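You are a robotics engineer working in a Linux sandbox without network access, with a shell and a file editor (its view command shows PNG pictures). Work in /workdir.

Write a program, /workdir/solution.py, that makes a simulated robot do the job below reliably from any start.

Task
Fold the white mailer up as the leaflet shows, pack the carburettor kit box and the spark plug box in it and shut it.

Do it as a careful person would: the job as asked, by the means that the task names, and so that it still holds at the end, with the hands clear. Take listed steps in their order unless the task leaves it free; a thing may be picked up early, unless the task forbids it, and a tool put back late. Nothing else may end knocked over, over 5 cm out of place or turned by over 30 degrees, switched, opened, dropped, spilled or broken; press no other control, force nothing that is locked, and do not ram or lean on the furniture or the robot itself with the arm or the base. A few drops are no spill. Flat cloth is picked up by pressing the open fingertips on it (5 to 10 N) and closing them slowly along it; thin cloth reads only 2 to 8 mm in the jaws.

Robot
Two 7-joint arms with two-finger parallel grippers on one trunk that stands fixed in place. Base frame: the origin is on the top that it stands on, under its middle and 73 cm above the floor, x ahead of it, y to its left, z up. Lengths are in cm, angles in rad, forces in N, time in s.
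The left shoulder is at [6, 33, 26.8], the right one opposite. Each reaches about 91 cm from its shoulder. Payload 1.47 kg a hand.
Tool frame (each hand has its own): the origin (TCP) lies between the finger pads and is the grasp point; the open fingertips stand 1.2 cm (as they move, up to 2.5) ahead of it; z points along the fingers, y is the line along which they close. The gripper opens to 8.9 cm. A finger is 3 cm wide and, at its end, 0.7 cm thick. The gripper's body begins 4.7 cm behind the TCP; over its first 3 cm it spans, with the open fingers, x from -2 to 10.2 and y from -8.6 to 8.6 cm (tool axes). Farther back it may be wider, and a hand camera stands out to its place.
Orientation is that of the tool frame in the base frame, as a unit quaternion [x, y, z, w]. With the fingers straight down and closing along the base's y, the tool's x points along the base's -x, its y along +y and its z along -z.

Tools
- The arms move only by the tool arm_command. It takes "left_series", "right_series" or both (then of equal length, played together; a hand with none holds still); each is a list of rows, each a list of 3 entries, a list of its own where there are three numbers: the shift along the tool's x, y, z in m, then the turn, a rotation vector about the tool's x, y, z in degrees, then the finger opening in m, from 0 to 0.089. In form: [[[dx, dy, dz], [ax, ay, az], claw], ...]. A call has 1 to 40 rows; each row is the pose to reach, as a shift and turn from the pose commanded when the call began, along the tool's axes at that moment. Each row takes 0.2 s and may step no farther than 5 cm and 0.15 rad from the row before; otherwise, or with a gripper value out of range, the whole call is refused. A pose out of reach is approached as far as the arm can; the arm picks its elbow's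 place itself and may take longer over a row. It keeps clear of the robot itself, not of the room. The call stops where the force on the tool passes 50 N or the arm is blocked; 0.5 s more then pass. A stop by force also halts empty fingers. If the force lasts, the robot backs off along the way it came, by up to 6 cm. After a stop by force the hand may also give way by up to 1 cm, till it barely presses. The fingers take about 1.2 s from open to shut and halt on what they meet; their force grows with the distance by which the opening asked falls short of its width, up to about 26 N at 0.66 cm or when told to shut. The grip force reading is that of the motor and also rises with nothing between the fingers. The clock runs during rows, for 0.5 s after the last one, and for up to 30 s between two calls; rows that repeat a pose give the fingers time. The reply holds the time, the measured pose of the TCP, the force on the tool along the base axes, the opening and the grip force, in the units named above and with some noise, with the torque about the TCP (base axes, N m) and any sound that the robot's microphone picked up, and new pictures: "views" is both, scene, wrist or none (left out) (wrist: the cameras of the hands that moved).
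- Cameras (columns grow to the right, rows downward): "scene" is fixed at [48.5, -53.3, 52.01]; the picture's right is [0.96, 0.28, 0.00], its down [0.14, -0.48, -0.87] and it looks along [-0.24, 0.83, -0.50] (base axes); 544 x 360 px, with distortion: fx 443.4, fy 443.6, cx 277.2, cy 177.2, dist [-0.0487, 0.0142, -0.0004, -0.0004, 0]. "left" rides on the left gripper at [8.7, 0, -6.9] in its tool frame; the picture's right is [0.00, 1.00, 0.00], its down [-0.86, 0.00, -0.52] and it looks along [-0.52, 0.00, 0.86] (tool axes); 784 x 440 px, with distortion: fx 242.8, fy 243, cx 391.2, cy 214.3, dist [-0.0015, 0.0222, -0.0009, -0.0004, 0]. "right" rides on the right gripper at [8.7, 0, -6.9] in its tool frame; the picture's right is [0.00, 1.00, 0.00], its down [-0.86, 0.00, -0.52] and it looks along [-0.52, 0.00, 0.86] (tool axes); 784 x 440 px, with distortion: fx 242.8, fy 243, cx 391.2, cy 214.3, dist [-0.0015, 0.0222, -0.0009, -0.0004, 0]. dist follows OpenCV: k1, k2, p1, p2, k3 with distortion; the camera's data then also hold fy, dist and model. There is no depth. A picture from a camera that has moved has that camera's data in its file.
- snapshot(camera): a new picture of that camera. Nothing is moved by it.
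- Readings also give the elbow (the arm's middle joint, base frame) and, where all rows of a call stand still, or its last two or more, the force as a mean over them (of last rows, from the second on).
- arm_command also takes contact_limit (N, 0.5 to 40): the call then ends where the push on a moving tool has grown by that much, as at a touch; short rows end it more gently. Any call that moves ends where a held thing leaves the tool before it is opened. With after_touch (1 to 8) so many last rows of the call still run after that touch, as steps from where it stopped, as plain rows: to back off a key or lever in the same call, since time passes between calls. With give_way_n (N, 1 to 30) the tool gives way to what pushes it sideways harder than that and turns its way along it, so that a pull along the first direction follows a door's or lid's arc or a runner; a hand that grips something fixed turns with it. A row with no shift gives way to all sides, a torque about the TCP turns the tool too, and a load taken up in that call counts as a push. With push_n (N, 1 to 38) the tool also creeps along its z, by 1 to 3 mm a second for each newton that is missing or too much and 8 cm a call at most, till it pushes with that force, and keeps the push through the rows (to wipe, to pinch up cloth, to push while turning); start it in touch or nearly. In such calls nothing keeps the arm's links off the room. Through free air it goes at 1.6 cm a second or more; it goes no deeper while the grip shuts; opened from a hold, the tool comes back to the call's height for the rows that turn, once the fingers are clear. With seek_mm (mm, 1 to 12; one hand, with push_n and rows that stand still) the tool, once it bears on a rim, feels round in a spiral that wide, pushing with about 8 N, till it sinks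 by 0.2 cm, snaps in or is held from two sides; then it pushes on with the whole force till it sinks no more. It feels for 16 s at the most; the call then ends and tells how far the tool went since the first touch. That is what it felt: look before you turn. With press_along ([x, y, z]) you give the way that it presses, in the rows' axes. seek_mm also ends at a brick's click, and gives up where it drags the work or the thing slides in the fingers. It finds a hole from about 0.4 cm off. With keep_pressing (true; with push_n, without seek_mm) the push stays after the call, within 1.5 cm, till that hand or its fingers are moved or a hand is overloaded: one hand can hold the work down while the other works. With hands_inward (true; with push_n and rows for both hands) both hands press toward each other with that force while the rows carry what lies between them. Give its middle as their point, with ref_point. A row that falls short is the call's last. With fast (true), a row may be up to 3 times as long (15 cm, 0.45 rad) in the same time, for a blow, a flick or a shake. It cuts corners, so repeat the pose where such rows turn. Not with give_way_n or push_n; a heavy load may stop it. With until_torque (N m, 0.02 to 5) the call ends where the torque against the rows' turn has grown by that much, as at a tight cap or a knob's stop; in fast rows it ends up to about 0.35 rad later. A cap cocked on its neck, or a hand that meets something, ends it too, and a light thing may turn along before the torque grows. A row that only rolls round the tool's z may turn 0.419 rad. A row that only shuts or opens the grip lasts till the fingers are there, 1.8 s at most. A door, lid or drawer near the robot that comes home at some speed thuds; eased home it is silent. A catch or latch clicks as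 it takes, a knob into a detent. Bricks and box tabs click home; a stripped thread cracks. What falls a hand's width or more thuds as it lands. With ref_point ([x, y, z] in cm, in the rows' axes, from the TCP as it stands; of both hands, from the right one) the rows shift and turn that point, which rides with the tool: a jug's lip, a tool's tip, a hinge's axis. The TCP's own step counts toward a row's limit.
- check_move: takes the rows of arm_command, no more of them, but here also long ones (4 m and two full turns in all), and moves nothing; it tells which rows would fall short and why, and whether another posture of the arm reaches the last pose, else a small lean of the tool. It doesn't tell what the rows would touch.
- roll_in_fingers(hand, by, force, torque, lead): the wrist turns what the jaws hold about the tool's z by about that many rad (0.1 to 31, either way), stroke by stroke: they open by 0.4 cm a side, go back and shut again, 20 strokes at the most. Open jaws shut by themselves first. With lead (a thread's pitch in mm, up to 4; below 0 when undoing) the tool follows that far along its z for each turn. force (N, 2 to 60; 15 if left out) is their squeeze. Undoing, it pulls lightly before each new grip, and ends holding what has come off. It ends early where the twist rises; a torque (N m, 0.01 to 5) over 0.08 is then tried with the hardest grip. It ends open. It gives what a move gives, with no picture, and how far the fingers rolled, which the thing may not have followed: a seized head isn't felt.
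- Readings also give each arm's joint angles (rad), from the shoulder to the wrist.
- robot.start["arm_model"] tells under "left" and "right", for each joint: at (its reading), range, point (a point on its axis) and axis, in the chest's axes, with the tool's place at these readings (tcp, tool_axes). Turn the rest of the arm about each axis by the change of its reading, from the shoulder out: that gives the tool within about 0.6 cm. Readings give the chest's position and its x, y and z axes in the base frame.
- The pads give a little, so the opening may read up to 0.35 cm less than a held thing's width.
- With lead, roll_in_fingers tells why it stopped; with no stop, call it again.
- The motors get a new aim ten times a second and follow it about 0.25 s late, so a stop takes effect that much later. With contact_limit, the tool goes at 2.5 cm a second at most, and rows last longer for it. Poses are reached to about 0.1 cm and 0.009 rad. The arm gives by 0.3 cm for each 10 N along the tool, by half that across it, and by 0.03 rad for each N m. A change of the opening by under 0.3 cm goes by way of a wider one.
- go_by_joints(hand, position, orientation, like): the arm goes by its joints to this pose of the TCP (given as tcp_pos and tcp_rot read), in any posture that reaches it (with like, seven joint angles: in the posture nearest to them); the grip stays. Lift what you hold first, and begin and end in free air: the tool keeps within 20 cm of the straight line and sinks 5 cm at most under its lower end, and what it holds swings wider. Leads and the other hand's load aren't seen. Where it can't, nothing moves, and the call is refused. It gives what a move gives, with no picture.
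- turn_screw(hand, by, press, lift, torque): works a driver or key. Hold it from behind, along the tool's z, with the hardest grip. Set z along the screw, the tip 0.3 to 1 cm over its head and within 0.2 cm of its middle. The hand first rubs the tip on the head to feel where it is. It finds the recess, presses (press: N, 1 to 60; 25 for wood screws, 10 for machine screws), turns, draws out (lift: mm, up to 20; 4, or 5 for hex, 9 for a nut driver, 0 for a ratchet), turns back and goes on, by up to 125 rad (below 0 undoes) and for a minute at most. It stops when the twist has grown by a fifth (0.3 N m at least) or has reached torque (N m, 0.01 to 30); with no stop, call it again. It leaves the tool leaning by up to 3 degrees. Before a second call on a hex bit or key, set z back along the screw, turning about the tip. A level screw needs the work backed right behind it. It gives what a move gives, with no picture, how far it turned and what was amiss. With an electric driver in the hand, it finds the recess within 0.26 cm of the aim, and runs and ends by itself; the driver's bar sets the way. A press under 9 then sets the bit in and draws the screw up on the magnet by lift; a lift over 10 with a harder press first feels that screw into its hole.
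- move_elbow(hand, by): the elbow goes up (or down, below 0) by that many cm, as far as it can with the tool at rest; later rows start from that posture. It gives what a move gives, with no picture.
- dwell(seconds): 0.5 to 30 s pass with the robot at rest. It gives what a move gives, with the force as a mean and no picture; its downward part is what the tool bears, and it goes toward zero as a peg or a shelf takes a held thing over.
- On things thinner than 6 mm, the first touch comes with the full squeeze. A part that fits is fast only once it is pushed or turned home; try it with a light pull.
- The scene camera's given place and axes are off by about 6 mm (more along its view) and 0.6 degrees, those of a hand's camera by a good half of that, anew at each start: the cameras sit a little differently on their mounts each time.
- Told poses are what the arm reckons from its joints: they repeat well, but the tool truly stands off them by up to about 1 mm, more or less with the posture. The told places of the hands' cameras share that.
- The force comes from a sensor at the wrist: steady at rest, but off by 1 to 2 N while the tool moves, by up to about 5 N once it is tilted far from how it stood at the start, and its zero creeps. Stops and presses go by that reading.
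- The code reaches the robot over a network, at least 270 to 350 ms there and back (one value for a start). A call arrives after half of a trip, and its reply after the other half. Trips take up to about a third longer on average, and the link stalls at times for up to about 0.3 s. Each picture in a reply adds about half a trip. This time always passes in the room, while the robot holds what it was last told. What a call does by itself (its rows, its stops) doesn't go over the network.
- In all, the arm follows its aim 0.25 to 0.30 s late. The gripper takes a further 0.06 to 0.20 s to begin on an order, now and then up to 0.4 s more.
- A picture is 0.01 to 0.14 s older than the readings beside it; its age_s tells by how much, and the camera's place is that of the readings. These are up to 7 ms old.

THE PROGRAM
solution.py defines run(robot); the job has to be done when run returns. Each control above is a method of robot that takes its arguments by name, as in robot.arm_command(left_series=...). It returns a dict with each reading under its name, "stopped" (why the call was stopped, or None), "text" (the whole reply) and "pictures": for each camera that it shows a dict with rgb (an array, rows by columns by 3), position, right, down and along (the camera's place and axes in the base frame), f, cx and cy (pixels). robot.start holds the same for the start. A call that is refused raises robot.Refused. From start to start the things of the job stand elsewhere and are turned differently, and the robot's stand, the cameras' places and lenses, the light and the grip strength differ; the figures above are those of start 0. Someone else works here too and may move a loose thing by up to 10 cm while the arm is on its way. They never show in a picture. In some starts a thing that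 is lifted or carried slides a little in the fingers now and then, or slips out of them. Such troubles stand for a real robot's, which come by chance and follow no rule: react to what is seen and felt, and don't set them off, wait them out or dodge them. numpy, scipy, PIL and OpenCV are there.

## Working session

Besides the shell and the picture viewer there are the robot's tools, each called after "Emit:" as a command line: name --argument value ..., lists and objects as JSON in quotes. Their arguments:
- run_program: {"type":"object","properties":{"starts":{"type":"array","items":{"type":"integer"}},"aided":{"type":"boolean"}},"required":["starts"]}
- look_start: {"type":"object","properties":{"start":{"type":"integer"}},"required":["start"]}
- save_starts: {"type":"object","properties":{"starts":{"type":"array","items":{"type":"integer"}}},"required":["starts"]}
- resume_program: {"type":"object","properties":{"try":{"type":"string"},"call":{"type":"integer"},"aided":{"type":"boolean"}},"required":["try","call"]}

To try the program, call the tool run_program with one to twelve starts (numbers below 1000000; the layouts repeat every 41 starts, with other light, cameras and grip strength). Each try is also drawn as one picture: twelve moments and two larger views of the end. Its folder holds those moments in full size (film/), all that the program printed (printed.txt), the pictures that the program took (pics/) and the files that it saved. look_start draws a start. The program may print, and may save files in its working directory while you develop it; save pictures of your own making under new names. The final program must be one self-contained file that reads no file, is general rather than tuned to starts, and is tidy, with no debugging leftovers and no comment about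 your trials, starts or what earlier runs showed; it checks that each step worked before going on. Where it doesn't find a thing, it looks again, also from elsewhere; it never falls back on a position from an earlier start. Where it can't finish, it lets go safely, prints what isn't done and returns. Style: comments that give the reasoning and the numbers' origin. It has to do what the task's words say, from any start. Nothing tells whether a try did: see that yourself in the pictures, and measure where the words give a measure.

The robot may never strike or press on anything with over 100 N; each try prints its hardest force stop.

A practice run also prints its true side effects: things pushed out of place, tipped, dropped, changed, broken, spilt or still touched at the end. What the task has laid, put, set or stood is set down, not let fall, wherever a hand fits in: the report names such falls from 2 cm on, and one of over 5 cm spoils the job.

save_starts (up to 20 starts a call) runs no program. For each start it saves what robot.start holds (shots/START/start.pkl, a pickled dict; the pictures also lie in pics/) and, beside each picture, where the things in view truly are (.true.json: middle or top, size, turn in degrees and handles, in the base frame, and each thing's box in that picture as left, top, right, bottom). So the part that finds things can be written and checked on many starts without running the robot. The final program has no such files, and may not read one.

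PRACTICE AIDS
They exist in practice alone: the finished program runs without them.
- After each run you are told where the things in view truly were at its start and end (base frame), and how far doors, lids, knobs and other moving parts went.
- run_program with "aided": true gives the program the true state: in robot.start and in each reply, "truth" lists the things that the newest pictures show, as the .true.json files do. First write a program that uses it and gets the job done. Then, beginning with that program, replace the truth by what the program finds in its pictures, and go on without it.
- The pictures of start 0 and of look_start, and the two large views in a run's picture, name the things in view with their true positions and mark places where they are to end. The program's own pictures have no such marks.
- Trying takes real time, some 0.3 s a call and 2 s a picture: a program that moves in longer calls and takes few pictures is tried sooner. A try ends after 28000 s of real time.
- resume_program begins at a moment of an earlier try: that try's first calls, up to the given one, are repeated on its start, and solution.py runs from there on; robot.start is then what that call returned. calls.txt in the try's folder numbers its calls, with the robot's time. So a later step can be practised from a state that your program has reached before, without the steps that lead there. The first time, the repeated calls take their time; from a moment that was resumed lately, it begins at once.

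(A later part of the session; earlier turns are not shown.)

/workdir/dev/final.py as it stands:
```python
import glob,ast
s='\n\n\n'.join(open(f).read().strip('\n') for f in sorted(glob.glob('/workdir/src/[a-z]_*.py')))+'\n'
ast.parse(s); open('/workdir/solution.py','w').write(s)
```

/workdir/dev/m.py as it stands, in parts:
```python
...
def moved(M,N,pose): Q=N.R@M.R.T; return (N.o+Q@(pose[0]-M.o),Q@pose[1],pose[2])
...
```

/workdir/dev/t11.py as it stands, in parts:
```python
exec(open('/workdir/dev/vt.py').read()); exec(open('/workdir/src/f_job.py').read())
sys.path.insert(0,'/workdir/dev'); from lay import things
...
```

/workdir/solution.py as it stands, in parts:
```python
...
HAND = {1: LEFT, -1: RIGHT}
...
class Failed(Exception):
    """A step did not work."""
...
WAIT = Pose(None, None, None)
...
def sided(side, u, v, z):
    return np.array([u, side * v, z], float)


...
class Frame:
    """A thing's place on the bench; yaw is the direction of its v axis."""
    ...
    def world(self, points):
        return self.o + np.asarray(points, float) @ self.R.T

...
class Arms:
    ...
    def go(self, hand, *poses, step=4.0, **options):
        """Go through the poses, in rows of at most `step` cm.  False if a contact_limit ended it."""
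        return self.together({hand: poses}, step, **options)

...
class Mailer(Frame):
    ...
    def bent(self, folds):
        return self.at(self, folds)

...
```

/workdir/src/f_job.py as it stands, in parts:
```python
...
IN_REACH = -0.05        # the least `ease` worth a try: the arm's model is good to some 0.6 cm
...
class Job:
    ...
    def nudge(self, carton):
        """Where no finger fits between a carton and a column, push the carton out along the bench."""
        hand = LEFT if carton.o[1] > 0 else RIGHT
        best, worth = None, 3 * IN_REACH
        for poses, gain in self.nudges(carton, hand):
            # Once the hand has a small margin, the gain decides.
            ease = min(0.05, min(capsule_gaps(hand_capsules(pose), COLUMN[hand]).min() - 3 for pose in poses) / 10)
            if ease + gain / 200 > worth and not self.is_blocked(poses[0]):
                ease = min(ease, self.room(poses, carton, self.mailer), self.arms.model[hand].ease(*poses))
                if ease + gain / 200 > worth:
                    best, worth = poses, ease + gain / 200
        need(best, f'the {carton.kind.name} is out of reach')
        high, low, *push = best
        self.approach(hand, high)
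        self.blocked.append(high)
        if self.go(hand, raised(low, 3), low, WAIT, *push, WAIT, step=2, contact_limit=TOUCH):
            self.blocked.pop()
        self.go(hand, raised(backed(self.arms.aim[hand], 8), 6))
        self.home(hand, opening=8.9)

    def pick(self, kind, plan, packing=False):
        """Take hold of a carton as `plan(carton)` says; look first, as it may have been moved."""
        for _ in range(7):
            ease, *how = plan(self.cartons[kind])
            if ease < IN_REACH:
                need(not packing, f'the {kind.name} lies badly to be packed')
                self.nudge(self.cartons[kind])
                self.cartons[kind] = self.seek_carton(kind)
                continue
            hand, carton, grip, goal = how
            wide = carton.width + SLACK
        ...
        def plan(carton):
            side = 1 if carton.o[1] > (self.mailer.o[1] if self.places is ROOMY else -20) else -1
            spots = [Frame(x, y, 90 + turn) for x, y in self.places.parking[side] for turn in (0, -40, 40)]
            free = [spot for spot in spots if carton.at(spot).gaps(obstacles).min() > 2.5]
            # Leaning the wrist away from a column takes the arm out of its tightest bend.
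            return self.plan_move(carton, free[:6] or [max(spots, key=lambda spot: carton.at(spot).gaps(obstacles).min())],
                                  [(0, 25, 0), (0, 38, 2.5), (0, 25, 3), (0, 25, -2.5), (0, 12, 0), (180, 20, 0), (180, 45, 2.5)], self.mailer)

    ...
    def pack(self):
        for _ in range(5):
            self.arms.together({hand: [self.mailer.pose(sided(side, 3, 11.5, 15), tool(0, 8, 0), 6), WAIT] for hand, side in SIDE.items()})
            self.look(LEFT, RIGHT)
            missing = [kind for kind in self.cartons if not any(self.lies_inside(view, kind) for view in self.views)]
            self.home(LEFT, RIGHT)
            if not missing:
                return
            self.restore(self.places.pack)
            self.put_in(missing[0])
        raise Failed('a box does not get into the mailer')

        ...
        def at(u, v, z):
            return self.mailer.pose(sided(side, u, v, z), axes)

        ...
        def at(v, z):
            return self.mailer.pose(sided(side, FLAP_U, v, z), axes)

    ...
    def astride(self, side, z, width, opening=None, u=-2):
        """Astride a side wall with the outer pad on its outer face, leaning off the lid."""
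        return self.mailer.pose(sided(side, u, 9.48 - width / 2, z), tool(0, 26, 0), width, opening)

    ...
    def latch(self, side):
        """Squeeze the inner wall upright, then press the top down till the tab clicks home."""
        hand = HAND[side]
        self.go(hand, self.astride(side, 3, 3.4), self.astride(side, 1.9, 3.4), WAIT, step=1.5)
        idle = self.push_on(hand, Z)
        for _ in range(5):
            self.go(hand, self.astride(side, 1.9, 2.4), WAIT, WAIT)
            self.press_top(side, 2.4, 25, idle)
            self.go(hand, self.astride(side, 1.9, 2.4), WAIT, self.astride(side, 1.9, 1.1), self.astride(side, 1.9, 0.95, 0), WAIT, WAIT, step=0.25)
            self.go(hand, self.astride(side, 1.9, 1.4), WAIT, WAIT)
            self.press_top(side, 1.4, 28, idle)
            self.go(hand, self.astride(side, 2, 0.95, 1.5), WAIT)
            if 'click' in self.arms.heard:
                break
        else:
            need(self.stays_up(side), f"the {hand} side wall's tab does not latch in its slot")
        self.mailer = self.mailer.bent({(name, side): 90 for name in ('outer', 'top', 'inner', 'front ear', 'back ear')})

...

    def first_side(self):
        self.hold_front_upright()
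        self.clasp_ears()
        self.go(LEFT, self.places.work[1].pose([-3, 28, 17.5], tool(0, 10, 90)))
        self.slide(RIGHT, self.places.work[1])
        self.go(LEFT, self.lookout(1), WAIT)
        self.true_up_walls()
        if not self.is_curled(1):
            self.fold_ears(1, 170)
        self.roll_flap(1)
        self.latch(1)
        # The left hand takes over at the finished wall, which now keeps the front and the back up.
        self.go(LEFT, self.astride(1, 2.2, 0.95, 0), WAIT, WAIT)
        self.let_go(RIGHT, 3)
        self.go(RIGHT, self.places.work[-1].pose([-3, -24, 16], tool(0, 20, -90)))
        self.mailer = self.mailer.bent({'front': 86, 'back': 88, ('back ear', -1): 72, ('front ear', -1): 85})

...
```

Emit:
resume_program --try "080_start107" --call 217

```text
start 107: the program ran to its end; ended at 567 s after 28 calls; force stops 0; side effects: none; picture: runs/084_start107/film.png
truly, at the start (base frame, cm): white mailer middle [22.6, 16.9, 0.2], turned 121.0 degrees; carburettor kit box middle [17.9, 48.4, 0.9], turned -163.0 degrees; white mailer inside top [22.2, 16.7, 0.3], turned 121.0 degrees; spark plug box middle [22.9, -9.1, 1.1], turned 17.0 degrees; white mailer left front ear middle [35.3, 11.3, 0.2], turned to -0.0 degrees (shut 90.0, open 0.0); white mailer left inner wall middle [32.4, 0.2, 0.2], turned to -0.0 degrees (shut 90.0, open 0.0); white mailer left wall top middle [30.7, 3.1, 0.2], turned to -0.0 degrees (shut 90.0, open 0.0); white mailer left outer wall middle [28.9, 6.1, 0.2], turned to -0.0 degrees (shut 90.0, open 0.0); blue t-shirt middle [-3.3, 75.3, 4.8], its own corners (two of the hem, then the upper outer ends) [[-12.7, 74.4, 0.8], [-2.2, 77.2, 0.6], [-11.3, 62.4, 1.6], [-10.2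, 81.2, 0.5]], the middle of its top edge [7.7, 72.0, 0.9], 12% lying open; washing basket middle [-2.5, 73.0, 4.3], turned 90.0 degrees; white mailer left back ear middle [21.3, 3.0, 0.2], turned to 0.0 degrees (shut 90.0, open 0.0); white mailer front wall middle [29.7, 21.1, 0.2], turned to 0.0 degrees (shut 90.0, open 0.0); white mailer back wall middle [15.4, 12.7, 0.2], turned to -0.0 degrees (shut 90.0, open 0.0); white mailer left lid wing middle [13.7, -0.5, 0.2], turned to 0.0 degrees (shut 90.0, open 0.0); white mailer right front ear middle [23.9, 30.7, 0.2], turned to -0.0 degrees (shut 90.0, open 0.0); white mailer lid middle [8.4, 8.5, 0.2], turned to -0.0 degrees (shut 90.0, open 0.0)
truly, at the end (base frame, cm): white mailer middle [27.2, 1.1, 0.2], turned 112.0 degrees; carburettor kit box middle [17.9, 48.4, 0.9], turned -163.0 degrees; white mailer inside top [26.8, 0.9, 0.3], turned 112.0 degrees; spark plug box middle [26.0, -34.0, 1.1], turned 0.0 degrees; white mailer left lid wing middle [25.7, -10.8, 11.4], turned to 0.4 degrees (shut 90.0, open 0.0); white mailer right wall top middle [23.8, 9.5, 6.5], turned to 90.7 degrees (shut 90.0, open 0.0); white mailer right lid wing middle [17.8, 8.6, 11.4], turned to 0.1 degrees (shut 90.0, open 0.0); white mailer right front ear middle [26.7, 10.7, 3.4], turned to 89.4 degrees (shut 90.0, open 0.0); white mailer left wall top middle [30.6, -7.3, 6.4], turned to 91.8 degrees (shut 90.0, open 0.0); white mailer right outer wall middle [23.6, 9.8, 3.3], turned to 89.5 degrees (shut 90.0, open 0.0); white mailer right inner wall middle [23.9, 9.1, 3.4], turned to 88.7 degrees (shut 90.0, open 0.0); white mailer left back ear middle [27.7, -8.4, 3.3], turned to 89.4 degrees (shut 90.0, open 0.0); white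 mailer left outer wall middle [30.7, -7.6, 3.3], turned to 89.5 degrees (shut 90.0, open 0.0); white mailer left inner wall middle [30.4, -6.9, 3.4], turned to 87.6 degrees (shut 90.0, open 0.0); white mailer right back ear middle [20.9, 8.3, 3.3], turned to 89.4 degrees (shut 90.0, open 0.0); white mailer tuck flap middle [21.3, -1.3, 19.2], turned to 0.3 degrees (shut 90.0, open 0.0)
truly, parts that move: white mailer left front ear turns from 90 (shut) to 0 (open) degrees: -0 at the start, -0 to 168.8 on the way, 89.4 at the end; white mailer left inner wall turns from 90 (shut) to 0 (open) degrees: -0 at the start, -0 to 103 on the way, 87.6 at the end; white mailer left wall top turns from 90 (shut) to 0 (open) degrees: -0 at the start, -0 to 98.3 on the way, 91.8 at the end; white mailer left outer wall turns from 90 (shut) to 0 (open) degrees: -0 at the start, -2.7 to 90.6 on the way, 89.5 at the end; white mailer left back ear turns from 90 (shut) to 0 (open) degrees: 0 at the start, -3.4 to 169 on the way, 89.4 at the end; white mailer front wall turns from 90 (shut) to 0 (open) degrees: 0 at the start, -24.1 to 112.3 on the way, 84.1 at the end; white mailer back wall turns from 90 (shut) to 0 (open) degrees: -0 at the start, -0.1 to 139.8 on the way, 86.3 at the end; white mailer left lid wing turns from 90 (shut) to 0 (open) degrees: 0 at the start, 0 to 0.6 on the way, 0.4 at the end
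2 run sup 0.42 at [25.4  1.3] 113 
5 take_hold sup 0.47 at [25.2  0.8] 113 
second side done
```

```bash
cd /workdir; cut -c1-170 runs/084_start107/log.txt | sed 's/ q4=.*el\[[^]]*\]//' | tail -24; grep -n click runs/084_start107/log.txt | cut -c1-40; grep -B12 -m1 click runs/076_start25/log.txt | sed 's/ q4=.*el\[[^]]*\]//' | cut -c1-130
```

```text
3 509.4 take_hold:906 take_side_wall:1612 l[25.66, 11.04, 14.32] F[0.4, -0.7, -0.7] w4.03 []
5 take_hold sup 0.47 at [25.2  0.8] 113 
6 515.8 take_hold:908 take_side_wall:1612 l[23.22, 9.64, 9.39] F[0.2, -0.6, -1.0] w4.03 []
7 518.9 take_hold:909 take_side_wall:1612 l[20.98, 8.68, 4.46] F[0.9, -0.6, -0.6] w4.03 []
8 521.5 take_hold:910 take_side_wall:1612 l[21.0, 8.7, 4.46] F[0.5, -0.7, -0.8] w0.96 []
9 522.6 carry:918 slide:922 l[22.45, 8.92, 4.46] F[0.8, -0.4, -0.3] w0.96 []
10 525.1 second_side:1626 run:1875 r[31.82, -20.15, 14.82] F[-0.2, -2.1, 0.4] w0.0 []
12 second_side sup 0.50 at [26.9  1. ] 113 back=86 front=90 be-=90 fe-=90
13 534.1 roll_flap:1534 second_side:1635 r[32.68, -7.78, 8.81] F[0.1, -2.7, 0.0] w4.93 []
14 538.0 roll_flap:1542 second_side:1635 r[31.76, -5.48, 5.61] F[0.3, -1.1, 0.3] w3.41 []
15 540.2 latch:1565 second_side:1636 r[29.04, -6.55, 4.06] F[0.9, -1.3, -0.1] w3.41 ['heard: click']
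16 541.7 latch:1568 second_side:1636 r[29.26, -6.96, 4.08] F[0.6, -1.4, 0.1] w2.39 []
17 544.0 press_top:1556 latch:1569 r[29.29, -6.91, 3.56] F[-2.2, -3.7, 9.0] w2.45 []
18 546.0 press_top:1556 latch:1569 r[29.37, -6.9, 3.44] F[-4.5, -5.1, 18.5] w2.48 []
19 547.7 press_top:1556 latch:1569 r[29.42, -6.85, 3.36] F[-6.6, -7.0, 25.1] w2.48 []
20 551.5 latch:1570 second_side:1636 r[29.53, -7.66, 4.08] F[0.6, -1.8, -0.2] w0.96 []
21 553.0 latch:1571 second_side:1636 r[29.44, -7.43, 4.06] F[0.0, -1.0, 0.0] w1.43 []
22 555.3 press_top:1556 latch:1572 r[29.51, -7.37, 3.53] F[-1.2, -3.2, 9.3] w1.49 []
23 557.2 press_top:1556 latch:1572 r[29.58, -7.33, 3.41] F[-4.0, -5.8, 19.6] w1.49 []
24 559.0 press_top:1556 latch:1572 r[29.64, -7.3, 3.33] F[-6.0, -6.5, 26.6] w1.52 []
25 560.3 latch:1573 second_side:1636 r[29.54, -7.64, 4.24] F[0.1, -0.4, 0.1] w1.43 []
26 562.7 second_side:1638 run:1875 l[27.52, 11.0, 15.32] F[0.5, -0.7, -0.7] w4.03 r[34.38, -5.66, 15.27] F[0.1, -0.8, -0.6] w4.03 q4=
27 564.6 home:832 run:1875 l[29.96, 36.01, 24.05] F[0.2, -0.4, -0.6] w4.03 []
28 566.9 home:832 run:1875 r[29.96, -36.0, 23.94] F[0.1, -0.9, 0.5] w4.03 []
12:15 540.2 latch:1565 second_side:1636 
128 320.4 press_top:1492 latch:1506 l[28.91, 4.63, 3.53] F[-3.7, 4.9, 25.3] w2.79 []
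129 324.2 latch:1507 first_side:1526 l[28.85, 5.42, 4.06] F[-1.5, -2.7, -0.2] w1.96 []
130 325.8 latch:1508 first_side:1526 l[28.95, 5.3, 4.04] F[-0.6, 0.9, -0.3] w1.92 []
131 328.1 press_top:1492 latch:1509 l[29.03, 5.23, 3.67] F[-3.0, 2.2, 12.2] w1.89 []
132 329.9 press_top:1492 latch:1509 l[29.05, 5.21, 3.64] F[-6.8, 6.3, 27.2] w1.89 []
133 331.3 latch:1510 first_side:1526 l[29.0, 5.38, 4.15] F[-1.1, -3.8, -0.4] w1.79 []
134 332.8 latch:1505 first_side:1526 l[28.79, 4.93, 4.15] F[1.6, 1.2, -0.4] w2.48 []
135 335.6 press_top:1492 latch:1506 l[28.87, 4.83, 3.66] F[0.1, 3.1, 8.0] w2.79 []
136 337.6 press_top:1492 latch:1506 l[28.99, 4.71, 3.51] F[-3.1, 6.7, 19.7] w2.44 []
137 339.4 press_top:1492 latch:1506 l[29.06, 4.7, 3.41] F[-4.4, 7.5, 25.6] w2.44 []
138 343.8 latch:1507 first_side:1526 l[29.03, 5.51, 4.11] F[1.9, 1.2, -0.4] w0.96 []
139 345.3 latch:1508 first_side:1526 l[28.94, 5.28, 4.18] F[0.6, -0.5, -0.8] w1.44 []
140 347.6 press_top:1492 latch:1509 l[29.04, 5.23, 3.59] F[-1.4, 1.0, 8.5] w1.44 ['heard: click']
```

```bash
cd /workdir; python - <<'E'
s=open('src/f_job.py').read()
def sub(a,b):
    global s
    assert s.count(a)==1,(s.count(a),a); s=s.replace(a,b)
a=s.index("            if 'click' in self.arms.heard:\n"); b=s.index("    def first_side(self")
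s=s[:a]+'''            self.mailer = measured
            if 'click' in self.arms.heard:
                self.mailer = measured.bent({(name, side): 90 for name in ('outer', 'top', 'inner', 'front ear', 'back ear')})
                return
        raise Failed(f"the {hand} side wall's tab does not click into its slot")

'''+s[b:]
sub('''        hand = HAND[side]
        self.go(hand, self.astride(side, 3, 3.4)''','''        hand, measured = HAND[side], self.mailer
        self.go(hand, self.astride(side, 3, 3.4)''')
sub('''        for _ in range(5):
            self.go(hand, self.astride(side, 1.9, 2.4), WAIT, WAIT)
''','''        # A tab that rests beside its slot may go in when the wall is worked from a little aside.
        for u, v in ((0, 0), (0, 0), (0, 0), (-0.4, -0.25), (1.2, 0.25), (0.4, -0.4), (2, 0)):
            self.mailer = measured.at(Frame(*measured.world(sided(side, u, v, 0))[:2], measured.yaw))
            self.go(hand, self.astride(side, 1.9, 2.4), WAIT, WAIT)
''')
sub("best, worth = None, 3 * IN_REACH","best, worth = None, 2 * IN_REACH")
sub('''"""Take hold of a carton as `plan(carton)` says; look first, as it may have been moved."""''','''"""Take hold of a carton as `plan(carton)` says; look first, as it may have been moved.
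        One that has got out of reach for `packing` is left to be parked first."""''')
open('src/f_job.py','w').write(s)
E
python dev/final.py; diff dev/src_080/f_job.py src/f_job.py | tail -62; python -c "import runpy; runpy.run_path('/workdir/solution.py')"; grep -c "stays_up\|Spy" solution.py; cp -r src dev/src_085
```

```text
>             for lean, toward, camera in itertools.product((25, 42), range(-120, 121, 40), (90, 270)):
>                 axes = tool(camera, lean, toward + 90 - carton.yaw)
>                 tips = np.array([end * (carton.length / 2 + tip_reach(axes, X)),
>                                  corner * (carton.width / 2 + tip_reach(axes, Y) - bite), 0.5 + tip_reach(axes, Z)])
>                 poses = [carton.pose(tips + ahead * end * X, axes) for ahead in (1, -length / 2, -length)]
>                 yield [raised(backed(poses[0], 8), 6), *poses], gain * min(1, 1.5 * bite / carton.width) ** 2
> 
>     def nudge(self, carton):
>         """Where no finger fits between a carton and a column, push the carton out along the bench."""
>         hand = LEFT if carton.o[1] > 0 else RIGHT
>         best, worth = None, 2 * IN_REACH
>         for poses, gain in self.nudges(carton, hand):
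>             # Once the hand has a small margin, the gain decides.
>             ease = min(0.05, min(capsule_gaps(hand_capsules(pose), COLUMN[hand]).min() - 3 for pose in poses) / 10)
>             if ease + gain / 200 > worth and not self.is_blocked(poses[0]):
>                 ease = min(ease, self.room(poses, carton, self.mailer), self.arms.model[hand].ease(*poses))
>                 if ease + gain / 200 > worth:
>                     best, worth = poses, ease + gain / 200
>         need(best, f'the {carton.kind.name} is out of reach')
>         high, low, *push = best
>         self.approach(hand, high)
>         self.blocked.append(high)
>         if self.go(hand, raised(low, 3), low, WAIT, *push, WAIT, step=2, contact_limit=TOUCH):
>             self.blocked.pop()
>         self.go(hand, raised(backed(self.arms.aim[hand], 8), 6))
>         self.home(hand, opening=8.9)
> 
>     def pick(self, kind, plan, packing=False):
>         """Take hold of a carton as `plan(carton)` says; look first, as it may have been moved.
>         One that has got out of reach for `packing` is left to be parked first."""
>         for _ in range(7):
241c279,283
<             need(ease > IN_REACH, f'the {kind.name} is out of reach')
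---
>             if ease < IN_REACH:
>                 need(not packing, f'the {kind.name} lies badly to be packed')
>                 self.nudge(self.cartons[kind])
>                 self.cartons[kind] = self.seek_carton(kind)
>                 continue
348c390
<         hand, carton, grip, _ = self.pick(kind, lambda carton: self.packing_plan(carton, self.mailer))
---
>         hand, carton, grip, _ = self.pick(kind, lambda carton: self.packing_plan(carton, self.mailer), packing=True)
736a779
>         self.arms.heard = ''
760,761c803
<         hand = HAND[side]
<         self.arms.heard = ''
---
>         hand, measured = HAND[side], self.mailer
764c806,808
<         for _ in range(5):
---
>         # A tab that rests beside its slot may go in when the wall is worked from a little aside.
>         for u, v in ((0, 0), (0, 0), (0, 0), (-0.4, -0.25), (1.2, 0.25), (0.4, -0.4), (2, 0)):
>             self.mailer = measured.at(Frame(*measured.world(sided(side, u, v, 0))[:2], measured.yaw))
770a815
>             self.mailer = measured
772c817
<                 self.mailer = self.mailer.bent({(name, side): 90 for name in ('outer', 'top', 'inner', 'front ear', 'back ear')})
---
>                 self.mailer = measured.bent({(name, side): 90 for name in ('outer', 'top', 'inner', 'front ear', 'back ear')})
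0
```

Emit:
run_program --starts '[86,90,93,95,97,98,101,103,113,117]'

```text
start 86: the program ran to its end; ended at 652 s after 282 calls; force stops 0; side effects: none; picture: runs/085_start86/film.png
truly, at the start (base frame, cm): white mailer middle [28.1, 12.8, 0.2], turned 70.0 degrees; carburettor kit box middle [25.9, 45.0, 0.9], turned 24.0 degrees; white mailer inside top [27.7, 13.0, 0.3], turned 70.0 degrees; spark plug box middle [19.9, -16.5, 1.1], turned 101.0 degrees; blue t-shirt middle [1.7, 65.3, 4.8], its own corners (two of the hem, then the upper outer ends) [[-7.7, 64.4, 0.8], [2.8, 67.2, 0.6], [-6.3, 52.4, 1.6], [-5.2, 71.2, 0.5]], the middle of its top edge [12.7, 62.0, 0.9], 12% lying open; washing basket middle [2.5, 63.0, 4.3], turned 90.0 degrees; white mailer front wall middle [35.8, 10.0, 0.2], turned to 0.0 degrees (shut 90.0, open 0.0); white mailer left front ear middle [31.8, -0.5, 0.2], turned to -0.0 degrees (shut 90.0, open 0.0); white mailer right front ear middle [39.6, 20.6, 0.2], turned to -0.0 degrees (shut 90.0, open 0.0); white mailer left outer wall middle [23.7, 1.1, 0.2], turned to -0.0 degrees (shut 90.0, open 0.0); white mailer left wall top middle [22.5, -2.2, 0.2], turned to -0.0 degrees (shut 90.0, open 0.0); white mailer left inner wall middle [21.4, -5.3, 0.2], turned to -0.0 degrees (shut 90.0, open 0.0); white mailer right outer wall middle [32.4, 24.6, 0.2], turned to -0.0 degrees (shut 90.0, open 0.0); white mailer right wall top middle [33.6, 27.8, 0.2], turned to -0.0 degrees (shut 90.0, open 0.0); white mailer back wall middle [20.3, 15.7, 0.2], turned to -0.0 degrees (shut 90.0, open 0.0); white mailer left back ear middle [16.5, 5.1, 0.2], turned to 0.0 degrees (shut 90.0, open 0.0)
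truly, at the end (base frame, cm): white mailer left wall top middle [27.2, -12.7, 6.4], turned to 93.0 degrees (shut 90.0, open 0.0); white mailer left outer wall middle [27.2, -13.0, 3.3], turned to 89.6 degrees (shut 90.0, open 0.0); white mailer left front ear middle [30.4, -12.6, 3.4], turned to 89.4 degrees (shut 90.0, open 0.0); white mailer left lid wing middle [27.1, -11.9, 3.9], turned to 88.0 degrees (shut 90.0, open 0.0); white mailer left inner wall middle [27.2, -12.4, 3.4], turned to 87.4 degrees (shut 90.0, open 0.0); white mailer right wall top middle [27.1, 5.4, 6.4], turned to 91.3 degrees (shut 90.0, open 0.0); white mailer right outer wall middle [27.1, 5.7, 3.3], turned to 89.6 degrees (shut 90.0, open 0.0); white mailer right front ear middle [30.2, 5.4, 3.4], turned to 89.4 degrees (shut 90.0, open 0.0); white mailer lid middle [27.1, -3.7, 6.2], turned to 91.4 degrees (shut 90.0, open 0.0); white mailer right inner wall middle [27.1, 5.0, 3.4], turned to 88.0 degrees (shut 90.0, open 0.0); white mailer right lid wing middle [26.9, 4.6, 3.9], turned to 89.0 degrees (shut 90.0, open 0.0); white mailer front wall middle [32.6, -3.6, 3.3], turned to 84.5 degrees (shut 90.0, open 0.0); white mailer tuck flap middle [32.0, -3.6, 3.2], turned to 88.0 degrees (shut 90.0, open 0.0); white mailer back wall middle [22.1, -3.7, 3.3], turned to 91.2 degrees (shut 90.0, open 0.0); washing basket middle [2.5, 63.0, 4.3], turned 90.0 degrees; blue t-shirt middle [1.7, 65.3, 4.8], its own corners (two of the hem, then the upper outer ends) [[-7.7, 64.4, 0.8], [2.8, 67.2, 0.6], [-6.3, 52.4, 1.6], [-5.2, 71.2, 0.5]], the middle of its top edge [12.7, 62.0, 0.9], 12% lying open
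truly, parts that move: white mailer front wall turns from 90 (shut) to 0 (open) degrees: 0 at the start, -24.7 to 112 on the way, 84.5 at the end; white mailer left front ear turns from 90 (shut) to 0 (open) degrees: -0 at the start, -0 to 168.6 on the way, 89.4 at the end; white mailer right front ear turns from 90 (shut) to 0 (open) degrees: -0 at the start, -0 to 165.6 on the way, 89.4 at the end; white mailer left outer wall turns from 90 (shut) to 0 (open) degrees: -0 at the start, -2.7 to 90.6 on the way, 89.6 at the end; white mailer left wall top turns from 90 (shut) to 0 (open) degrees: -0 at the start, -0 to 97.4 on the way, 93 at the end; white mailer left inner wall turns from 90 (shut) to 0 (open) degrees: -0 at the start, -0 to 110 on the way, 87.4 at the end; white mailer right outer wall turns from 90 (shut) to 0 (open) degrees: -0 at the start, -0 to 90.5 on the way, 89.6 at the end; white mailer right wall top turns from 90 (shut) to 0 (open) degrees: -0 at the start, -0 to 98.8 on the way, 91.3 at the end
Trouble: what was held slipped out of the fingers.
The mailer is folded, packed and shut.

start 90: the program ran to its end; ended at 659 s after 271 calls; force stops 0; side effects: none; picture: runs/085_start90/film.png
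truly, at the start (base frame, cm): white mailer middle [22.2, 23.9, 0.2], turned 71.0 degrees; carburettor kit box middle [15.0, 54.4, 0.9], turned -94.0 degrees; white mailer inside top [21.8, 24.0, 0.3], turned 71.0 degrees; spark plug box middle [26.9, -7.5, 1.1], turned 40.0 degrees; blue t-shirt middle [1.7, 80.3, 4.8], its own corners (two of the hem, then the upper outer ends) [[-7.7, 79.4, 0.8], [2.7, 82.2, 0.6], [-6.4, 67.4, 1.6], [-5.2, 86.2, 0.5]], the middle of its top edge [12.7, 77.0, 0.9], 12% lying open; washing basket middle [2.5, 78.0, 4.3], turned 90.0 degrees; white mailer left front ear middle [26.1, 10.6, 0.2], turned to -0.0 degrees (shut 90.0, open 0.0); white mailer front wall middle [30.0, 21.2, 0.2], turned to 0.0 degrees (shut 90.0, open 0.0); white mailer right front ear middle [33.6, 31.8, 0.2], turned to -0.0 degrees (shut 90.0, open 0.0); white mailer left outer wall middle [18.0, 12.1, 0.2], turned to -0.0 degrees (shut 90.0, open 0.0); white mailer left wall top middle [16.9, 8.8, 0.2], turned to -0.0 degrees (shut 90.0, open 0.0); white mailer left inner wall middle [15.7, 5.6, 0.2], turned to -0.0 degrees (shut 90.0, open 0.0); white mailer right outer wall middle [26.4, 35.7, 0.2], turned to -0.0 degrees (shut 90.0, open 0.0)
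truly, at the end (base frame, cm): white mailer left wall top middle [27.1, -12.4, 6.4], turned to 93.2 degrees (shut 90.0, open 0.0); white mailer left outer wall middle [27.1, -12.7, 3.3], turned to 89.6 degrees (shut 90.0, open 0.0); white mailer left front ear middle [30.3, -12.4, 3.4], turned to 89.4 degrees (shut 90.0, open 0.0); white mailer left lid wing middle [26.9, -11.6, 3.9], turned to 89.0 degrees (shut 90.0, open 0.0); white mailer left inner wall middle [27.1, -12.0, 3.4], turned to 86.2 degrees (shut 90.0, open 0.0); white mailer right wall top middle [27.3, 5.7, 6.4], turned to 91.1 degrees (shut 90.0, open 0.0); white mailer right outer wall middle [27.3, 6.0, 3.3], turned to 89.6 degrees (shut 90.0, open 0.0); white mailer right front ear middle [30.5, 5.6, 3.4], turned to 89.4 degrees (shut 90.0, open 0.0); white mailer right inner wall middle [27.3, 5.3, 3.4], turned to 88.2 degrees (shut 90.0, open 0.0); white mailer right lid wing middle [27.1, 4.9, 3.9], turned to 89.0 degrees (shut 90.0, open 0.0); white mailer lid middle [27.1, -3.3, 6.2], turned to 91.4 degrees (shut 90.0, open 0.0); white mailer front wall middle [32.6, -3.4, 3.3], turned to 84.4 degrees (shut 90.0, open 0.0); white mailer tuck flap middle [32.1, -3.4, 3.2], turned to 88.0 degrees (shut 90.0, open 0.0); white mailer back wall middle [22.1, -3.3, 3.3], turned to 91.2 degrees (shut 90.0, open 0.0); blue tray middle [5.5, -59.0, 1.8], turned 90.0 degrees
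truly, parts that move: white mailer left front ear turns from 90 (shut) to 0 (open) degrees: -0 at the start, -0 to 170.2 on the way, 89.4 at the end; white mailer front wall turns from 90 (shut) to 0 (open) degrees: 0 at the start, -24.3 to 112.1 on the way, 84.4 at the end; white mailer right front ear turns from 90 (shut) to 0 (open) degrees: -0 at the start, -0 to 167.7 on the way, 89.4 at the end; white mailer left outer wall turns from 90 (shut) to 0 (open) degrees: -0 at the start, -2.8 to 90.6 on the way, 89.6 at the end; white mailer left wall top turns from 90 (shut) to 0 (open) degrees: -0 at the start, -0 to 95.3 on the way, 93.2 at the end; white mailer left inner wall turns from 90 (shut) to 0 (open) degrees: -0 at the start, -0 to 109.1 on the way, 86.2 at the end; white mailer right outer wall turns from 90 (shut) to 0 (open) degrees: -0 at the start, -0 to 90.5 on the way, 89.6 at the end; white mailer right wall top turns from 90 (shut) to 0 (open) degrees: -0 at the start, -0 to 99 on the way, 91.1 at the end
The mailer is folded, packed and shut.

start 93: the program ran to its end; ended at 688 s after 303 calls; force stops 0; side effects: none; picture: runs/085_start93/film.png
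truly, at the start (base frame, cm): white mailer middle [21.6, 22.6, 0.2], turned 117.0 degrees; carburettor kit box middle [14.1, 57.1, 0.9], turned -40.0 degrees; white mailer inside top [21.2, 22.4, 0.3], turned 117.0 degrees; spark plug box middle [15.2, -14.6, 1.1], turned -175.0 degrees; blue t-shirt middle [1.7, 80.3, 4.8], its own corners (two of the hem, then the upper outer ends) [[-7.7, 79.4, 0.8], [2.8, 82.2, 0.6], [-6.3, 67.4, 1.6], [-5.2, 86.2, 0.5]], the middle of its top edge [12.7, 77.0, 0.9], 12% lying open; washing basket middle [2.5, 78.0, 4.3], turned 90.0 degrees; white mailer left inner wall middle [30.5, 5.4, 0.2], turned to -0.0 degrees (shut 90.0, open 0.0); white mailer left wall top middle [28.9, 8.4, 0.2], turned to -0.0 degrees (shut 90.0, open 0.0); white mailer left front ear middle [34.0, 16.3, 0.2], turned to -0.0 degrees (shut 90.0, open 0.0); white mailer left outer wall middle [27.3, 11.5, 0.2], turned to -0.0 degrees (shut 90.0, open 0.0); white mailer left back ear middle [19.5, 8.8, 0.2], turned to 0.0 degrees (shut 90.0, open 0.0); white mailer front wall middle [28.9, 26.4, 0.2], turned to 0.0 degrees (shut 90.0, open 0.0); white mailer left lid wing middle [11.8, 5.7, 0.2], turned to 0.0 degrees (shut 90.0, open 0.0)
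truly, at the end (base frame, cm): white mailer left wall top middle [27.2, -12.2, 6.4], turned to 93.8 degrees (shut 90.0, open 0.0); white mailer left outer wall middle [27.2, -12.5, 3.3], turned to 89.6 degrees (shut 90.0, open 0.0); white mailer left front ear middle [30.4, -12.1, 3.4], turned to 89.4 degrees (shut 90.0, open 0.0); white mailer left lid wing middle [27.0, -11.4, 3.9], turned to 88.7 degrees (shut 90.0, open 0.0); white mailer left inner wall middle [27.2, -11.8, 3.3], turned to 85.9 degrees (shut 90.0, open 0.0); white mailer right wall top middle [26.9, 5.8, 6.5], turned to 90.8 degrees (shut 90.0, open 0.0); white mailer right outer wall middle [26.9, 6.2, 3.3], turned to 89.6 degrees (shut 90.0, open 0.0); white mailer right front ear middle [30.1, 5.9, 3.4], turned to 89.4 degrees (shut 90.0, open 0.0); white mailer right inner wall middle [27.0, 5.5, 3.4], turned to 88.6 degrees (shut 90.0, open 0.0); white mailer right lid wing middle [26.8, 5.1, 3.9], turned to 89.0 degrees (shut 90.0, open 0.0); white mailer lid middle [27.0, -3.2, 6.2], turned to 91.4 degrees (shut 90.0, open 0.0); white mailer front wall middle [32.5, -3.1, 3.3], turned to 84.6 degrees (shut 90.0, open 0.0); white mailer tuck flap middle [32.0, -3.1, 3.2], turned to 88.0 degrees (shut 90.0, open 0.0); white mailer back wall middle [22.0, -3.2, 3.3], turned to 91.2 degrees (shut 90.0, open 0.0); blue tray middle [5.5, -59.0, 1.8], turned 90.0 degrees
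truly, parts that move: white mailer left inner wall turns from 90 (shut) to 0 (open) degrees: -0 at the start, -0 to 109.3 on the way, 85.9 at the end; white mailer left wall top turns from 90 (shut) to 0 (open) degrees: -0 at the start, -0 to 98.8 on the way, 93.8 at the end; white mailer left front ear turns from 90 (shut) to 0 (open) degrees: -0 at the start, -0 to 167.9 on the way, 89.4 at the end; white mailer left outer wall turns from 90 (shut) to 0 (open) degrees: -0 at the start, -2.9 to 90.5 on the way, 89.6 at the end; white mailer left back ear turns from 90 (shut) to 0 (open) degrees: 0 at the start, -3.9 to 172 on the way, 89.5 at the end; white mailer front wall turns from 90 (shut) to 0 (open) degrees: 0 at the start, -25.6 to 112.3 on the way, 84.6 at the end; white mailer left lid wing turns from 90 (shut) to 0 (open) degrees: 0 at the start, 0 to 92.3 on the way, 88.7 at the end; white mailer right front ear turns from 90 (shut) to 0 (open) degrees: -0 at the start, -0 to 166.2 on the way, 89.4 at the end
The mailer is folded, packed and shut.

start 95: the program ran to its end; ended at 667 s after 289 calls; force stops 0; side effects: none; picture: runs/085_start95/film.png
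truly, at the start (base frame, cm): white mailer middle [30.9, 1.8, 0.2], turned 87.0 degrees; carburettor kit box middle [17.1, 23.5, 0.9], turned 7.0 degrees; white mailer inside top [30.5, 1.8, 0.3], turned 87.0 degrees; spark plug box middle [11.0, -16.7, 1.1], turned 167.0 degrees; white mailer left front ear middle [38.3, -9.9, 0.2], turned to -0.0 degrees (shut 90.0, open 0.0); white mailer right front ear middle [39.6, 12.6, 0.2], turned to -0.0 degrees (shut 90.0, open 0.0); white mailer front wall middle [39.1, 1.3, 0.2], turned to -0.0 degrees (shut 90.0, open 0.0); white mailer right wall top middle [31.8, 17.8, 0.2], turned to -0.0 degrees (shut 90.0, open 0.0); white mailer right inner wall middle [32.0, 21.2, 0.2], turned to -0.0 degrees (shut 90.0, open 0.0); white mailer left outer wall middle [30.1, -10.7, 0.2], turned to -0.0 degrees (shut 90.0, open 0.0); white mailer right outer wall middle [31.6, 14.3, 0.2], turned to -0.0 degrees (shut 90.0, open 0.0); white mailer left wall top middle [29.9, -14.2, 0.2], turned to -0.0 degrees (shut 90.0, open 0.0); white mailer left inner wall middle [29.7, -17.5, 0.2], turned to -0.0 degrees (shut 90.0, open 0.0); white mailer right back ear middle [23.4, 13.5, 0.2], turned to 0.0 degrees (shut 90.0, open 0.0); white mailer left back ear middle [22.1, -9.0, 0.2], turned to 0.0 degrees (shut 90.0, open 0.0); white mailer back wall middle [22.6, 2.3, 0.2], turned to -0.0 degrees (shut 90.0, open 0.0)
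truly, at the end (base frame, cm): white mailer left wall top middle [27.2, -12.3, 6.4], turned to 93.8 degrees (shut 90.0, open 0.0); white mailer left outer wall middle [27.2, -12.7, 3.3], turned to 89.6 degrees (shut 90.0, open 0.0); white mailer left front ear middle [30.4, -12.3, 3.4], turned to 89.4 degrees (shut 90.0, open 0.0); white mailer left lid wing middle [27.1, -11.6, 3.9], turned to 88.8 degrees (shut 90.0, open 0.0); white mailer left inner wall middle [27.2, -12.0, 3.3], turned to 85.8 degrees (shut 90.0, open 0.0); white mailer right wall top middle [26.8, 5.7, 6.5], turned to 90.4 degrees (shut 90.0, open 0.0); white mailer right outer wall middle [26.8, 6.0, 3.3], turned to 89.6 degrees (shut 90.0, open 0.0); white mailer right front ear middle [30.0, 5.7, 3.4], turned to 89.4 degrees (shut 90.0, open 0.0); white mailer right inner wall middle [26.9, 5.3, 3.4], turned to 89.0 degrees (shut 90.0, open 0.0); white mailer right lid wing middle [26.7, 4.9, 3.9], turned to 89.0 degrees (shut 90.0, open 0.0); white mailer lid middle [27.0, -3.3, 6.2], turned to 91.5 degrees (shut 90.0, open 0.0); white mailer front wall middle [32.5, -3.2, 3.3], turned to 84.7 degrees (shut 90.0, open 0.0); white mailer tuck flap middle [31.9, -3.2, 3.2], turned to 88.0 degrees (shut 90.0, open 0.0); white mailer back wall middle [21.9, -3.4, 3.3], turned to 91.2 degrees (shut 90.0, open 0.0); washing basket middle [2.5, 58.0, 4.3], turned 90.0 degrees; blue t-shirt middle [1.7, 60.3, 4.8], its own corners (two of the hem, then the upper outer ends) [[-7.7, 59.4, 0.8], [2.8, 62.2, 0.6], [-6.3, 47.4, 1.6], [-5.2, 66.2, 0.5]], the middle of its top edge [12.7, 57.0, 0.9], 12% lying open
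truly, parts that move: white mailer left front ear turns from 90 (shut) to 0 (open) degrees: -0 at the start, -0 to 167.3 on the way, 89.4 at the end; white mailer right front ear turns from 90 (shut) to 0 (open) degrees: -0 at the start, -0 to 170.2 on the way, 89.4 at the end; white mailer front wall turns from 90 (shut) to 0 (open) degrees: -0 at the start, -23.9 to 112 on the way, 84.7 at the end; white mailer right wall top turns from 90 (shut) to 0 (open) degrees: -0 at the start, -0 to 98.4 on the way, 90.4 at the end; white mailer right inner wall turns from 90 (shut) to 0 (open) degrees: -0 at the start, -0 to 109.3 on the way, 89 at the end; white mailer left outer wall turns from 90 (shut) to 0 (open) degrees: -0 at the start, -2.7 to 90.6 on the way, 89.6 at the end; white mailer right outer wall turns from 90 (shut) to 0 (open) degrees: -0 at the start, -0 to 90.6 on the way, 89.6 at the end; white mailer left wall top turns from 90 (shut) to 0 (open) degrees: -0 at the start, -0 to 98.1 on the way, 93.8 at the end
The mailer is folded, packed and shut.

start 97: the program ran to its end; ended at 591 s after 256 calls; force stops 0; side effects: none; picture: runs/085_start97/film.png
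truly, at the start (base frame, cm): white mailer middle [30.8, 9.9, 0.2], turned 103.0 degrees; carburettor kit box middle [22.7, 38.0, 0.9], turned -117.0 degrees; white mailer inside top [30.4, 9.8, 0.3], turned 103.0 degrees; spark plug box middle [20.2, -34.0, 1.1], turned 32.0 degrees; white mailer left inner wall middle [35.2, -9.0, 0.2], turned to -0.0 degrees (shut 90.0, open 0.0); white mailer left front ear middle [41.3, 0.8, 0.2], turned to -0.0 degrees (shut 90.0, open 0.0); white mailer left wall top middle [34.5, -5.7, 0.2], turned to -0.0 degrees (shut 90.0, open 0.0); white mailer left outer wall middle [33.7, -2.3, 0.2], turned to -0.0 degrees (shut 90.0, open 0.0); white mailer right front ear middle [36.2, 22.7, 0.2], turned to -0.0 degrees (shut 90.0, open 0.0); white mailer right outer wall middle [28.0, 22.0, 0.2], turned to -0.0 degrees (shut 90.0, open 0.0); white mailer right wall top middle [27.2, 25.4, 0.2], turned to -0.0 degrees (shut 90.0, open 0.0); white mailer front wall middle [38.9, 11.7, 0.2], turned to 0.0 degrees (shut 90.0, open 0.0); white mailer right inner wall middle [26.4, 28.7, 0.2], turned to -0.0 degrees (shut 90.0, open 0.0); white mailer left back ear middle [25.4, -3.0, 0.2], turned to 0.0 degrees (shut 90.0, open 0.0); white mailer right back ear middle [20.3, 19.0, 0.2], turned to 0.0 degrees (shut 90.0, open 0.0); white mailer back wall middle [22.7, 8.0, 0.2], turned to -0.0 degrees (shut 90.0, open 0.0)
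truly, at the end (base frame, cm): white mailer left wall top middle [27.5, -12.6, 6.4], turned to 93.1 degrees (shut 90.0, open 0.0); white mailer left outer wall middle [27.5, -12.9, 3.3], turned to 89.6 degrees (shut 90.0, open 0.0); white mailer left front ear middle [30.7, -12.6, 3.4], turned to 89.4 degrees (shut 90.0, open 0.0); white mailer left lid wing middle [27.3, -11.8, 3.9], turned to 89.0 degrees (shut 90.0, open 0.0); white mailer left inner wall middle [27.5, -12.2, 3.4], turned to 86.3 degrees (shut 90.0, open 0.0); white mailer right wall top middle [27.2, 5.4, 6.4], turned to 91.2 degrees (shut 90.0, open 0.0); white mailer right outer wall middle [27.2, 5.8, 3.3], turned to 89.6 degrees (shut 90.0, open 0.0); white mailer right front ear middle [30.4, 5.5, 3.4], turned to 89.4 degrees (shut 90.0, open 0.0); white mailer lid middle [27.3, -3.6, 6.2], turned to 91.4 degrees (shut 90.0, open 0.0); white mailer right inner wall middle [27.2, 5.0, 3.4], turned to 88.1 degrees (shut 90.0, open 0.0); white mailer right lid wing middle [27.1, 4.6, 3.9], turned to 89.0 degrees (shut 90.0, open 0.0); white mailer tuck flap middle [32.3, -3.5, 3.2], turned to 88.0 degrees (shut 90.0, open 0.0); white mailer front wall middle [32.8, -3.5, 3.3], turned to 84.3 degrees (shut 90.0, open 0.0); white mailer back wall middle [22.3, -3.7, 3.3], turned to 91.2 degrees (shut 90.0, open 0.0); washing basket middle [2.5, 58.0, 4.3], turned 90.0 degrees; blue t-shirt middle [1.7, 60.3, 4.8], its own corners (two of the hem, then the upper outer ends) [[-7.7, 59.4, 0.8], [2.8, 62.2, 0.6], [-6.3, 47.4, 1.6], [-5.2, 66.2, 0.5]], the middle of its top edge [12.7, 57.0, 0.9], 12% lying open
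truly, parts that move: white mailer left inner wall turns from 90 (shut) to 0 (open) degrees: -0 at the start, -0 to 109.7 on the way, 86.3 at the end; white mailer left front ear turns from 90 (shut) to 0 (open) degrees: -0 at the start, -0 to 171.2 on the way, 89.4 at the end; white mailer left wall top turns from 90 (shut) to 0 (open) degrees: -0 at the start, -0 to 98.4 on the way, 93.1 at the end; white mailer left outer wall turns from 90 (shut) to 0 (open) degrees: -0 at the start, -2.6 to 90.5 on the way, 89.6 at the end; white mailer right front ear turns from 90 (shut) to 0 (open) degrees: -0 at the start, -0 to 167.8 on the way, 89.4 at the end; white mailer right outer wall turns from 90 (shut) to 0 (open) degrees: -0 at the start, -0.1 to 90.5 on the way, 89.6 at the end; white mailer right wall top turns from 90 (shut) to 0 (open) degrees: -0 at the start, -0 to 98.7 on the way, 91.2 at the end; white mailer front wall turns from 90 (shut) to 0 (open) degrees: 0 at the start, -23.1 to 112 on the way, 84.3 at the end
The mailer is folded, packed and shut.

start 98: the program ran to its end; ended at 635 s after 275 calls; force stops 0; side effects: none; picture: runs/085_start98/film.png
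truly, at the start (base frame, cm): white mailer middle [14.6, 13.4, 0.2], turned 119.0 degrees; carburettor kit box middle [22.3, 45.8, 0.9], turned -9.0 degrees; white mailer inside top [14.2, 13.2, 0.3], turned 119.0 degrees; spark plug box middle [22.4, -25.6, 1.1], turned -13.0 degrees; blue t-shirt middle [-3.3, 65.3, 4.8], its own corners (two of the hem, then the upper outer ends) [[-12.7, 64.4, 0.8], [-2.2, 67.2, 0.6], [-11.3, 52.4, 1.6], [-10.2, 71.2, 0.5]], the middle of its top edge [7.7, 62.0, 0.9], 12% lying open; washing basket middle [-2.5, 63.0, 4.3], turned 90.0 degrees; white mailer left front ear middle [27.2, 7.4, 0.2], turned to -0.0 degrees (shut 90.0, open 0.0); white mailer left inner wall middle [23.9, -3.6, 0.2], turned to -0.0 degrees (shut 90.0, open 0.0); white mailer left wall top middle [22.3, -0.7, 0.2], turned to -0.0 degrees (shut 90.0, open 0.0); white mailer left outer wall middle [20.6, 2.4, 0.2], turned to -0.0 degrees (shut 90.0, open 0.0); white mailer front wall middle [21.8, 17.3, 0.2], turned to 0.0 degrees (shut 90.0, open 0.0); white mailer right inner wall middle [5.3, 30.4, 0.2], turned to -0.0 degrees (shut 90.0, open 0.0)
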